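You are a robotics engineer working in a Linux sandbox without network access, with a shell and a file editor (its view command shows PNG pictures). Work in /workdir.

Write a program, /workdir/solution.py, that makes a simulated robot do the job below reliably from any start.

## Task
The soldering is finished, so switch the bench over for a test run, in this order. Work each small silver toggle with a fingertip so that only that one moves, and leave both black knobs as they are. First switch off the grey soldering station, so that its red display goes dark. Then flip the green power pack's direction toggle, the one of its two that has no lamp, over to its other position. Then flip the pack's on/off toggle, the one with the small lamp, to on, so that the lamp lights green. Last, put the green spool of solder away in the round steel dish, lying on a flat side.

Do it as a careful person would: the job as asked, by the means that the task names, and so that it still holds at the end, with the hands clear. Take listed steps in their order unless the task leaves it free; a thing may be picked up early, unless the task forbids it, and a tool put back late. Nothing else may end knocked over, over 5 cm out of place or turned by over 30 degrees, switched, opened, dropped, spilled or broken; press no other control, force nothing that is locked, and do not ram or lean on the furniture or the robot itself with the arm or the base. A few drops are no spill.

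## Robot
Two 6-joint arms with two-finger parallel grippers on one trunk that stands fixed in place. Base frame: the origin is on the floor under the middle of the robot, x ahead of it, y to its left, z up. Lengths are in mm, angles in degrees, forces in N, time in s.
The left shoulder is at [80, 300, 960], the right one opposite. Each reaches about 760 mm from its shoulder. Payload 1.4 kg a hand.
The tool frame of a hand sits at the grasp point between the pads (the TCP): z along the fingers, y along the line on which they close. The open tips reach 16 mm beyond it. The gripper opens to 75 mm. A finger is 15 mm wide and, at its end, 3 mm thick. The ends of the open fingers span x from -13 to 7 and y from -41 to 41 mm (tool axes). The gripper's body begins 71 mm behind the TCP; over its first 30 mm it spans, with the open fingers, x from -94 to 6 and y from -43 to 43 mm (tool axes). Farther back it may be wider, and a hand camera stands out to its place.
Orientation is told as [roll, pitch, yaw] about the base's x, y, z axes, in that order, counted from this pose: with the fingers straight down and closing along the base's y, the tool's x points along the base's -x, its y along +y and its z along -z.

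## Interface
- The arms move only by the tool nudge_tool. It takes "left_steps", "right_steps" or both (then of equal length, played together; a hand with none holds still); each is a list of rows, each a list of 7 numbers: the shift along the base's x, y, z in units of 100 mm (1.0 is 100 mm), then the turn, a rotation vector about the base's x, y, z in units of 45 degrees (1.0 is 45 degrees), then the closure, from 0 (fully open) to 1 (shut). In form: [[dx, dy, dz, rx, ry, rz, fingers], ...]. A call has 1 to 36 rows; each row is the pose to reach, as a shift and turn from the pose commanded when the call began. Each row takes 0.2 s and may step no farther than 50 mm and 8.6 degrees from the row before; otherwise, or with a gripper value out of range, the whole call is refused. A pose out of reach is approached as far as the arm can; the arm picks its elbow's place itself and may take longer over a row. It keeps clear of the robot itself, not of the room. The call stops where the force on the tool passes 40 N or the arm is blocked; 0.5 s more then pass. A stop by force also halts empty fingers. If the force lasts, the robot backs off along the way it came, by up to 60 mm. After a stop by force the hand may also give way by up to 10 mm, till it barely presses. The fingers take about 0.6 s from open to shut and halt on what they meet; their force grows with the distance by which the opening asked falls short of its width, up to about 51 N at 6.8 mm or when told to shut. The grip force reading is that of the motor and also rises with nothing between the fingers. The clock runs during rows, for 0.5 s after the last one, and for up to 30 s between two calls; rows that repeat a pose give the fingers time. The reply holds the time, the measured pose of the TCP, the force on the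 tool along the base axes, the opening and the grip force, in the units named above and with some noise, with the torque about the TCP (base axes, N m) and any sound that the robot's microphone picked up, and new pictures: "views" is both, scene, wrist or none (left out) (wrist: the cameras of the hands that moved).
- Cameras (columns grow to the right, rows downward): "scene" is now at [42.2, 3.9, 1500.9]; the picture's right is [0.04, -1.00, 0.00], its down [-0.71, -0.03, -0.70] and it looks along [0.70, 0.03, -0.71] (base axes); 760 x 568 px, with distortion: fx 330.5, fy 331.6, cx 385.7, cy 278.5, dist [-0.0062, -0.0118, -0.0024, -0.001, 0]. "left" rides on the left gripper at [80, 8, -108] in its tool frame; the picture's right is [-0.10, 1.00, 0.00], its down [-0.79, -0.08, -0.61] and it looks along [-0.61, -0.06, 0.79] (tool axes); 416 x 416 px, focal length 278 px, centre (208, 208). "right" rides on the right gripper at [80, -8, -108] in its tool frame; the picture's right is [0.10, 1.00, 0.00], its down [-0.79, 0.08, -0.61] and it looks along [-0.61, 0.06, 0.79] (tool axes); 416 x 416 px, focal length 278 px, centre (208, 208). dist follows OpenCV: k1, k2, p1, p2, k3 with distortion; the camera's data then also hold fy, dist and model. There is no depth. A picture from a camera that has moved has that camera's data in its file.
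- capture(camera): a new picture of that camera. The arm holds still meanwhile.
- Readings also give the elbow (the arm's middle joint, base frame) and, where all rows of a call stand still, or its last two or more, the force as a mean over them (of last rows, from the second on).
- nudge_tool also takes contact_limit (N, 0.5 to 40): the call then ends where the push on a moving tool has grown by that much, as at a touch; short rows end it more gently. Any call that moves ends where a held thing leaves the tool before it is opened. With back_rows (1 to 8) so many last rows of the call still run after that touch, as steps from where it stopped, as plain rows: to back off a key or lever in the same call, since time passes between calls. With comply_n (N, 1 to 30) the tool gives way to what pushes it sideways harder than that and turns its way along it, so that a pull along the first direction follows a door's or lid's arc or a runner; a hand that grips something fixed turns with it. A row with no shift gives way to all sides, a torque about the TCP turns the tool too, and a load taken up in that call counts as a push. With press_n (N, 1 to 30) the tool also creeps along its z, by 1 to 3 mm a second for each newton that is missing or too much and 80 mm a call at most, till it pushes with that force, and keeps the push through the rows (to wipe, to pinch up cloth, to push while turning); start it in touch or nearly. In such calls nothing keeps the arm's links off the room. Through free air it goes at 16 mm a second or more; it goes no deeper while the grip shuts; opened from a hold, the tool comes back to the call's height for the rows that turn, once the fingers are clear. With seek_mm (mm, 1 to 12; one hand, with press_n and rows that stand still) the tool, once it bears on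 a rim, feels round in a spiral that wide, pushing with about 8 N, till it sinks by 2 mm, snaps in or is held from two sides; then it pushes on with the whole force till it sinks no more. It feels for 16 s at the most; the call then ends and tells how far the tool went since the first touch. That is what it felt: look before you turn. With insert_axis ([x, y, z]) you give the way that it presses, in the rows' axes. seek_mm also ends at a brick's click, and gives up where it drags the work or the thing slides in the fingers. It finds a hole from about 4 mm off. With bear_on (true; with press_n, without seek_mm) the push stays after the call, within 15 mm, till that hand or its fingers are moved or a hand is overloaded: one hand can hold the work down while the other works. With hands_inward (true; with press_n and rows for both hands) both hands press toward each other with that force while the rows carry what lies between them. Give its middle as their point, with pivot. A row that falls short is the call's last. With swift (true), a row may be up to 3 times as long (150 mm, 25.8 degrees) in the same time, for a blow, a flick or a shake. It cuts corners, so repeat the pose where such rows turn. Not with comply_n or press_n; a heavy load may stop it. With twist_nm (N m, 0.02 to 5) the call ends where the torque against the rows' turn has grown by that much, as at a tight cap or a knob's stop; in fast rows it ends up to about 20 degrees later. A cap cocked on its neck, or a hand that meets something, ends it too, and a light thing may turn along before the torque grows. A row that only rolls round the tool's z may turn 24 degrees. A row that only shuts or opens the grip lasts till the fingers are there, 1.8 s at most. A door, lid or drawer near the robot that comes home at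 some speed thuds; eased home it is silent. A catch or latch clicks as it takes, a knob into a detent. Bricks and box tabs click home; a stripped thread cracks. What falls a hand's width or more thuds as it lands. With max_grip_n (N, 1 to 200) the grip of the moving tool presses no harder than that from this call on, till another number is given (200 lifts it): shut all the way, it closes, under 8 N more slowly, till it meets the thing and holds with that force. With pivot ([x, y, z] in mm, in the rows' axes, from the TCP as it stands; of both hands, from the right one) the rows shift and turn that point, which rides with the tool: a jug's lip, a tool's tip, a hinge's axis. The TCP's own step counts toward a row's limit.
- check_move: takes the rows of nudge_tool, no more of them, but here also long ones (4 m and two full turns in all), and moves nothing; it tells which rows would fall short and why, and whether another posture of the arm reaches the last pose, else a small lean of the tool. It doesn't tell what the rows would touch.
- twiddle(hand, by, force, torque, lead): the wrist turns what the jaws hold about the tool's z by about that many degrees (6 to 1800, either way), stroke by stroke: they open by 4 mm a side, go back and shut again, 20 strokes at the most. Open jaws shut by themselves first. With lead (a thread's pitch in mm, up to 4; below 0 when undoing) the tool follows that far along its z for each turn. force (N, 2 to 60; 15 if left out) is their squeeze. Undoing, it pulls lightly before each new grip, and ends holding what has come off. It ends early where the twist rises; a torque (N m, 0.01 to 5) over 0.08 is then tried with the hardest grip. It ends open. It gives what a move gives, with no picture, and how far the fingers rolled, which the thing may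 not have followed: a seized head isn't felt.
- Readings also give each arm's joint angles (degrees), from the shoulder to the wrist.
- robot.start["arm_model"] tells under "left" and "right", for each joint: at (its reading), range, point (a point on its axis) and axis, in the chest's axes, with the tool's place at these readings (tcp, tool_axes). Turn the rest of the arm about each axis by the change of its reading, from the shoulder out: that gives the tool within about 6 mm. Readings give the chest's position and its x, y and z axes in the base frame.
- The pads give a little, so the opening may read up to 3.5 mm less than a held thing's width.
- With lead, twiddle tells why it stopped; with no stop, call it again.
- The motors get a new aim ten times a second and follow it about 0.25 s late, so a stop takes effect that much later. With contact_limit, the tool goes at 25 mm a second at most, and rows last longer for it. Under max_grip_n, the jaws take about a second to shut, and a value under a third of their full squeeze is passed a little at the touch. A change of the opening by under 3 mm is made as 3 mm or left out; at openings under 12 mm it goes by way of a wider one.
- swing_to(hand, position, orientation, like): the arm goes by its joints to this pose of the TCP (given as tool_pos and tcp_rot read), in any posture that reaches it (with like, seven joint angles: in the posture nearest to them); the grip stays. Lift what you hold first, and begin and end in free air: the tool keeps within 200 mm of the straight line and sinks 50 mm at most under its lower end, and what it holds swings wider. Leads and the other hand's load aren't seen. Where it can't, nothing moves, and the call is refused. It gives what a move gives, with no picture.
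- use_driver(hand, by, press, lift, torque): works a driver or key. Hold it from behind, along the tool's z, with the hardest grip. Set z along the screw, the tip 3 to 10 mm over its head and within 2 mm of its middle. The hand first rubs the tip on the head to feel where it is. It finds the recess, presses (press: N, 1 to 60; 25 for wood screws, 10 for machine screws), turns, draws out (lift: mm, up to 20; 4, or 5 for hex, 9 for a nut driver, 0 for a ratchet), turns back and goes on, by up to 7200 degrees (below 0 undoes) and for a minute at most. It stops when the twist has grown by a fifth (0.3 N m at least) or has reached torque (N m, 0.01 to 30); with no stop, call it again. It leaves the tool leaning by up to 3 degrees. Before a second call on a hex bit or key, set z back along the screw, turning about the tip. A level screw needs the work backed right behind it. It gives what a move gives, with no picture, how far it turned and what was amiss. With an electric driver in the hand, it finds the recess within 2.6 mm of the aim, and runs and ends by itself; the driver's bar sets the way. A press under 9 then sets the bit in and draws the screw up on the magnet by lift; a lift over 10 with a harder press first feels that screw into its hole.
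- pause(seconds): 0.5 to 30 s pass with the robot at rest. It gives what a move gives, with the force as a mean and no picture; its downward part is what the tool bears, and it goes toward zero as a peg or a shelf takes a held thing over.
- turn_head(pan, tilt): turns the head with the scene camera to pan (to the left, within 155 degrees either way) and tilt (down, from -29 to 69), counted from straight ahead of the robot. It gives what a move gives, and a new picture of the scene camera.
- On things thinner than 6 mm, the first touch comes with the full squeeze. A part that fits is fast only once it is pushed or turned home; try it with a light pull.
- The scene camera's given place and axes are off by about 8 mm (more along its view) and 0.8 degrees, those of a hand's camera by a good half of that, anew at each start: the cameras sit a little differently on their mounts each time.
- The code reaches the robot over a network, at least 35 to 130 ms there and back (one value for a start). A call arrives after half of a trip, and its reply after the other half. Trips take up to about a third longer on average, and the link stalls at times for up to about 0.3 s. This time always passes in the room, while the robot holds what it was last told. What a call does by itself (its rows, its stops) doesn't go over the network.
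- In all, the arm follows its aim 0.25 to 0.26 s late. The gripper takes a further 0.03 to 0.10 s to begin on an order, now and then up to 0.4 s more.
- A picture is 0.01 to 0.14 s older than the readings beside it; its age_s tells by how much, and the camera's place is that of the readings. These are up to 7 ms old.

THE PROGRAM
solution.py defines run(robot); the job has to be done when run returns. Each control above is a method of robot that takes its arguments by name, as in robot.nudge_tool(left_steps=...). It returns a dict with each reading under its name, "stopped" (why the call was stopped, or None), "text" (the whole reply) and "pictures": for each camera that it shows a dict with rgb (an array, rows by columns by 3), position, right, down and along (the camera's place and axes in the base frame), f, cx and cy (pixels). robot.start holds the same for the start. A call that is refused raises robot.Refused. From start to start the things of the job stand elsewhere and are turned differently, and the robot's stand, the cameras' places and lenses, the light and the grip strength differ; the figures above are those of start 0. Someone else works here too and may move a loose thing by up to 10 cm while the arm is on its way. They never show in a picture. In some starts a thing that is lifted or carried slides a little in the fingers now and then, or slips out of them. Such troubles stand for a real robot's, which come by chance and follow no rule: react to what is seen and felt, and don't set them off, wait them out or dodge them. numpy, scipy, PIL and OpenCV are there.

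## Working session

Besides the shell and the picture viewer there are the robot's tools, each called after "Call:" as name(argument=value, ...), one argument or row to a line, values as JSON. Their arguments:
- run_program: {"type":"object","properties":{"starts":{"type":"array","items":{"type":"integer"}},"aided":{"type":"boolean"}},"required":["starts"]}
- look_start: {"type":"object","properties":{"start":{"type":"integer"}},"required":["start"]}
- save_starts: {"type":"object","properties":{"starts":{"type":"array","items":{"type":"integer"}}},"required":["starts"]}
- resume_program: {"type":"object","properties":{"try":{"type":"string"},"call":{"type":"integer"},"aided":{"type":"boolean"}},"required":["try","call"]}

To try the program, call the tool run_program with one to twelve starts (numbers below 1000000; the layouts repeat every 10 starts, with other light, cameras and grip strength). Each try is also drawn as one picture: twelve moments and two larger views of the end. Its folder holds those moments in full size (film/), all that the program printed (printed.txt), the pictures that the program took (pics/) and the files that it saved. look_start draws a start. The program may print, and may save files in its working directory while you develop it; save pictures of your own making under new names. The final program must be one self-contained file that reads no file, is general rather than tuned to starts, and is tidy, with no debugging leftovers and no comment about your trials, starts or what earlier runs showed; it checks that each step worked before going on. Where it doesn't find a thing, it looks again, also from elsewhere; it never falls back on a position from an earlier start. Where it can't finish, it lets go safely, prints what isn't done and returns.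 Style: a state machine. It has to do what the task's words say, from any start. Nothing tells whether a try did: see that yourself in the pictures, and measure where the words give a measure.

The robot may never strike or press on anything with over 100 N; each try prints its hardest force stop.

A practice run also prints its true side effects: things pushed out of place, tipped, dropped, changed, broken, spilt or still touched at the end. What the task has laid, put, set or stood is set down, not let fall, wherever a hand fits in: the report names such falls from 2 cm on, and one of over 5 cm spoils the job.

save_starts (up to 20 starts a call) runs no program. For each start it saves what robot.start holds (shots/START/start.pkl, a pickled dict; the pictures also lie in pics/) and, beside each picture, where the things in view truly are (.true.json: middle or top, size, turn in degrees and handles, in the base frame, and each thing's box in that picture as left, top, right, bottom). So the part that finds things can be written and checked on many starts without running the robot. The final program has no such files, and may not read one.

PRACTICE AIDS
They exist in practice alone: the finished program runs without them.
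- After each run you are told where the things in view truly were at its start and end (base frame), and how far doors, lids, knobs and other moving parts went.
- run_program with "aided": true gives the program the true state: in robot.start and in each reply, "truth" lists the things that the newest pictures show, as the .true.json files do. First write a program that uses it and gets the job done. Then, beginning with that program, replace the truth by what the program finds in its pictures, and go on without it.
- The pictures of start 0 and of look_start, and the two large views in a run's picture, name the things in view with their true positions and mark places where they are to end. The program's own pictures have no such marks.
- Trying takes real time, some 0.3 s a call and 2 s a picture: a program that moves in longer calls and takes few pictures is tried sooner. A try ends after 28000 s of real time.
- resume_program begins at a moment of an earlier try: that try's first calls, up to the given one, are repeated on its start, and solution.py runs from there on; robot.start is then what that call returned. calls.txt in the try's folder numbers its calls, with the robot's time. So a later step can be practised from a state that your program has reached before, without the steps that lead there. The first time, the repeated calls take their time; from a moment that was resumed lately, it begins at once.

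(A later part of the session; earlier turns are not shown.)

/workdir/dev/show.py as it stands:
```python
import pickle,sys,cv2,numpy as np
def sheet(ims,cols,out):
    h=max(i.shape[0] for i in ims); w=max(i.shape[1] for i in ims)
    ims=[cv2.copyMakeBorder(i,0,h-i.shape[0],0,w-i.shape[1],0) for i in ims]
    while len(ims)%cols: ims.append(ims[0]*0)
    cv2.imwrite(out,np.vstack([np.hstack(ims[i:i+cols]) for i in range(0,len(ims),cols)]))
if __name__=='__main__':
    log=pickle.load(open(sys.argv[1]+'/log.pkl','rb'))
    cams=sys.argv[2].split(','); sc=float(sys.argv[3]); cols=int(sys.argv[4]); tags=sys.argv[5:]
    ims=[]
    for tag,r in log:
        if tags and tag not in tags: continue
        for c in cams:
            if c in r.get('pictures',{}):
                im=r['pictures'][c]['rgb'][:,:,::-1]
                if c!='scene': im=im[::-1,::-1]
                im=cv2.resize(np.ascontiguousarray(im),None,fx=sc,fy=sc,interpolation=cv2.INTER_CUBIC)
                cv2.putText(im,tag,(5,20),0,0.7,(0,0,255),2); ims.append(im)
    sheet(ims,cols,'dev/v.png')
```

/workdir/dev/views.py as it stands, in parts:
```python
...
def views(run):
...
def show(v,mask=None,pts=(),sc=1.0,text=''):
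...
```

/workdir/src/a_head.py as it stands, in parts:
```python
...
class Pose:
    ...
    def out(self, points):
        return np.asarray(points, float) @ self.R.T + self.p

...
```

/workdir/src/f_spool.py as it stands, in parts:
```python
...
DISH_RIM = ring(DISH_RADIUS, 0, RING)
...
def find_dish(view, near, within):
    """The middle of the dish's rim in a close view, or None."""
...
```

View /workdir/dev/v.png

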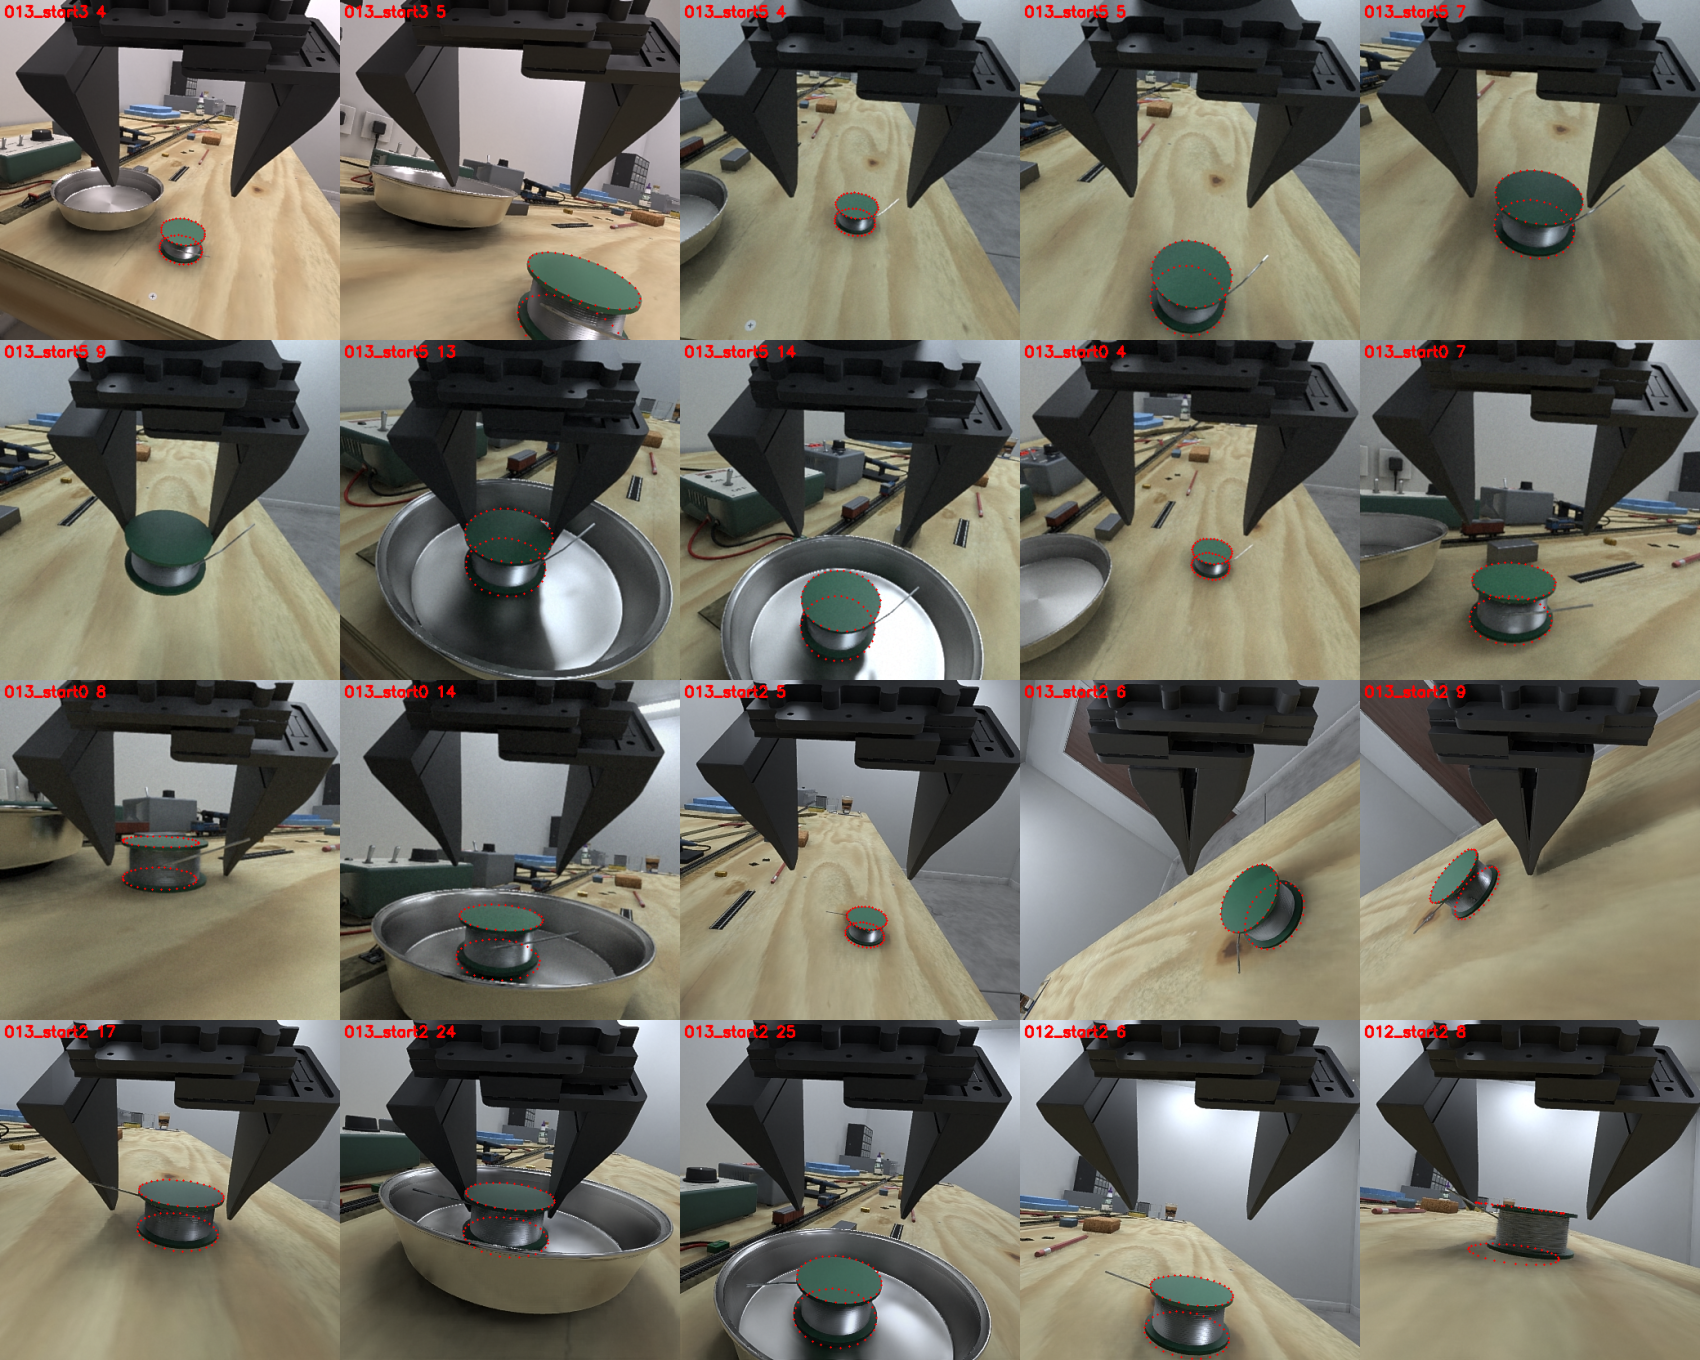

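```bash
cd /workdir && cat > dev/t_dish.py <<'E'
from views import *
import time
ims=[]
for run,idx,near in (('013_start3',(4,),(560,-72,880)),('013_start5',(10,11,12,13,14),(510,-108,895)),('013_start0',(11,12,14),(532,-88,900)),('013_start2',(20,21,22,23,24,25),(532,-188,885))):
    V=views('runs/'+run)
    for i in idx:
        t=time.time(); print(run,i); find_dish.rim=None; f=find_dish(V[i],np.array(near),120); print(round(time.time()-t,2))
        ims.append(show(V[i],None,[find_dish.rim.out(DISH_RIM)] if f is not None else [],text=f'{run} {i}'))
ims=[cv2.resize(i,(340,340),interpolation=cv2.INTER_AREA) for i in ims]; sheet(ims,5,'dev/v.png')
E
python3 dev/t_dish.py | sed -E 's/([0-9]\.[0-9]{2})[0-9]+/\1/g' | tr '\n' ' ' | sed 's/013_/\n013_/g; s/  */ /g'
```

```text
013_start3 4 dish 0.19 [563. -84. 880.] rim 0.92 [568.4 -80.3 874.1] [ 4.1 -1.3 57.1] dish 0.18 [578. -72. 868.] rim 0.92 [569. -79.8 873.7] [ 4. -1.3 57.1] dish 0.16 [551. -96. 892.] rim 0.92 [568. -80.5 874.4] [ 4.1 -1.3 57.1] 0.1 
013_start5 10 dish 0.12 [528. -96. 895.] rim 0.78 [525.7 -97.9 900.4] [-1.8 -4.6 57.1] dish 0.09 [549. -60. 883.] rim 0.41 [529. -93.6 898.9] [-2.2 -3.4 57.2] dish 0.18 [522. -96. 907.] rim 0.76 [525.8 -97.9 900.4] [-1.8 -4.6 57.1] 0.09 
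013_start5 11 dish 0.13 [537. -84. 895.] rim 0.79 [526.2 -97.7 899.3] [-1.7 -4.7 57.1] dish 0.09 [537. -57. 883.] rim 0.60 [527.6 -95.7 898.6] [-2.1 -4.2 57.1] dish 0.17 [525. -96. 907.] rim 0.79 [526.3 -97.6 899.4] [-1.6 -4.7 57.1] 0.1 
013_start5 12 dish 0.13 [537. -87. 895.] rim 0.70 [526.4 -97.7 899. ] [-1.4 -4.4 57.1] dish 0.09 [540. -57. 883.] rim 0.6 [528.1 -94.9 897.9] [-1.9 -3.4 57.2] dish 0.16 [528. -96. 907.] rim 0.72 [526.4 -97.7 899.1] [-1.3 -4.4 57.1] 0.09 
013_start5 13 dish 0.19 [522. -99. 895.] rim 0.97 [ 525.3 -101.8 893.2] [-1.5 -4.4 57.1] dish 0.10 [ 528. -102. 883.] rim 0.97 [ 525.3 -101.8 893.2] [-1.5 -4.4 57.1] dish 0.15 [ 522. -111. 907.] rim 0.94 [ 525.3 -101.8 893.3] [-1.5 -4.4 57.1] 0.08 
013_start5 14 dish 0.17 [537. -84. 895.] rim 0.93 [526.1 -97.9 898.4] [-1.5 -4.4 57.1] dish 0.10 [558. -66. 883.] rim 0.45 [550.7 -77.7 893.2] [ 4.1 1.5 57.1] dish 0.20 [516. -96. 907.] rim 0.91 [526.1 -97.9 898.5] [-1.5 -4.5 57.1] 0.11 
013_start0 11 dish 0.11 [559. -91. 900.] rim 0.67 [555.1 -91.4 908.3] [-4.2 -2.1 57.1] dish 0.09 [577. -82. 888.] rim 0.67 [555.2 -91.4 908.2] [-4.2 -2.1 57.1] dish 0.10 [535. -91. 912.] rim 0.65 [555. -91.4 908.3] [-4.2 -2.1 57.1] 0.09 
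013_start0 12 dish 0.11 [559. -94. 900.] rim 0.65 [556.7 -94.1 907.1] [-4.4 -2.1 57.1] dish 0.09 [568. -76. 888.] rim 0.67 [556.6 -94.1 907.2] [-4.4 -2.2 57.1] dish 0.09 [544. -97. 912.] rim 0.67 [556.6 -94.1 907.2] [-4.4 -2.2 57.1] 0.09 
013_start0 14 dish 0.11 [559. -94. 900.] rim 0.75 [555.5 -94.1 908. ] [-4.5 -2.3 57.1] dish 0.08 [577. -85. 888.] rim 0.75 [555.7 -94.1 907.8] [-4.5 -2.2 57.1] dish 0.07 [535. -94. 912.] 0.07 
013_start2 20 dish 0.13 [ 553. -200. 885.] rim 0.77 [ 553.4 -201.8 883.6] [ 2.1 -2. 57.2] dish 0.10 [ 565. -206. 873.] rim 0.77 [ 553.5 -201.9 883.6] [ 2.1 -2.1 57.2] dish 0.12 [ 532. -191. 897.] rim 0.56 [ 527.1 -191.2 894.4] [ 3.2 2. 57.2] 0.1 
013_start2 21 dish 0.12 [ 556. -200. 885.] rim 0.61 [ 553.9 -202.9 887.5] [ 1. -4.5 57.1] dish 0.08 [ 571. -209. 873.] rim 0.63 [ 554.7 -202.5 885.6] [ 1.9 -2.4 57.2] dish 0.13 [ 553. -197. 897.] rim 0.65 [ 553.9 -203.2 887.4] [ 0.5 -5. 57.1] 0.13 
013_start2 22 dish 0.13 [ 553. -200. 885.] rim 0.66 [ 552.7 -201. 886.7] [ 1.3 -3.9 57.2] dish 0.10 [ 565. -206. 873.] rim 0.66 [ 554.1 -201.6 884.2] [ 1.7 -2.3 57.2] dish 0.14 [ 538. -194. 897.] rim 0.60 [ 532.1 -193. 893.4] [ 3.8 1.7 57.1] 0.13 
013_start2 23 dish 0.12 [ 553. -200. 885.] rim 0.60 [ 554.4 -201.9 885.2] [ 1.7 -2.6 57.2] dish 0.08 [ 568. -209. 873.] rim 0.64 [ 554.4 -201.9 885.1] [ 1.8 -2.3 57.2] dish 0.14 [ 550. -197. 897.] rim 0.66 [ 553.7 -202. 887.2] [ 1. -4.5 57.1] 0.12 
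013_start2 24 dish 0.16 [ 553. -203. 885.] rim 0.98 [ 555.6 -204.5 883.7] [ 1.9 -2. 57.2] dish 0.12 [ 577. -212. 873.] rim 0.98 [ 555.6 -204.5 883.7] [ 1.9 -2. 57.2] dish 0.07 [ 538. -224. 897.] 0.06 
013_start2 25 dish 0.15 [ 553. -200. 885.] rim 0.83 [ 554.5 -202. 885.1] [ 2. -2.4 57.2] dish 0.09 [ 574. -209. 873.] rim 0.83 [ 554.4 -202. 885.1] [ 2. -2.4 57.2] dish 0.16 [ 520. -194. 897.] rim 0.82 [ 525.8 -190.5 897.2] [ 3.8 2.5 57.1] 0.11 
```

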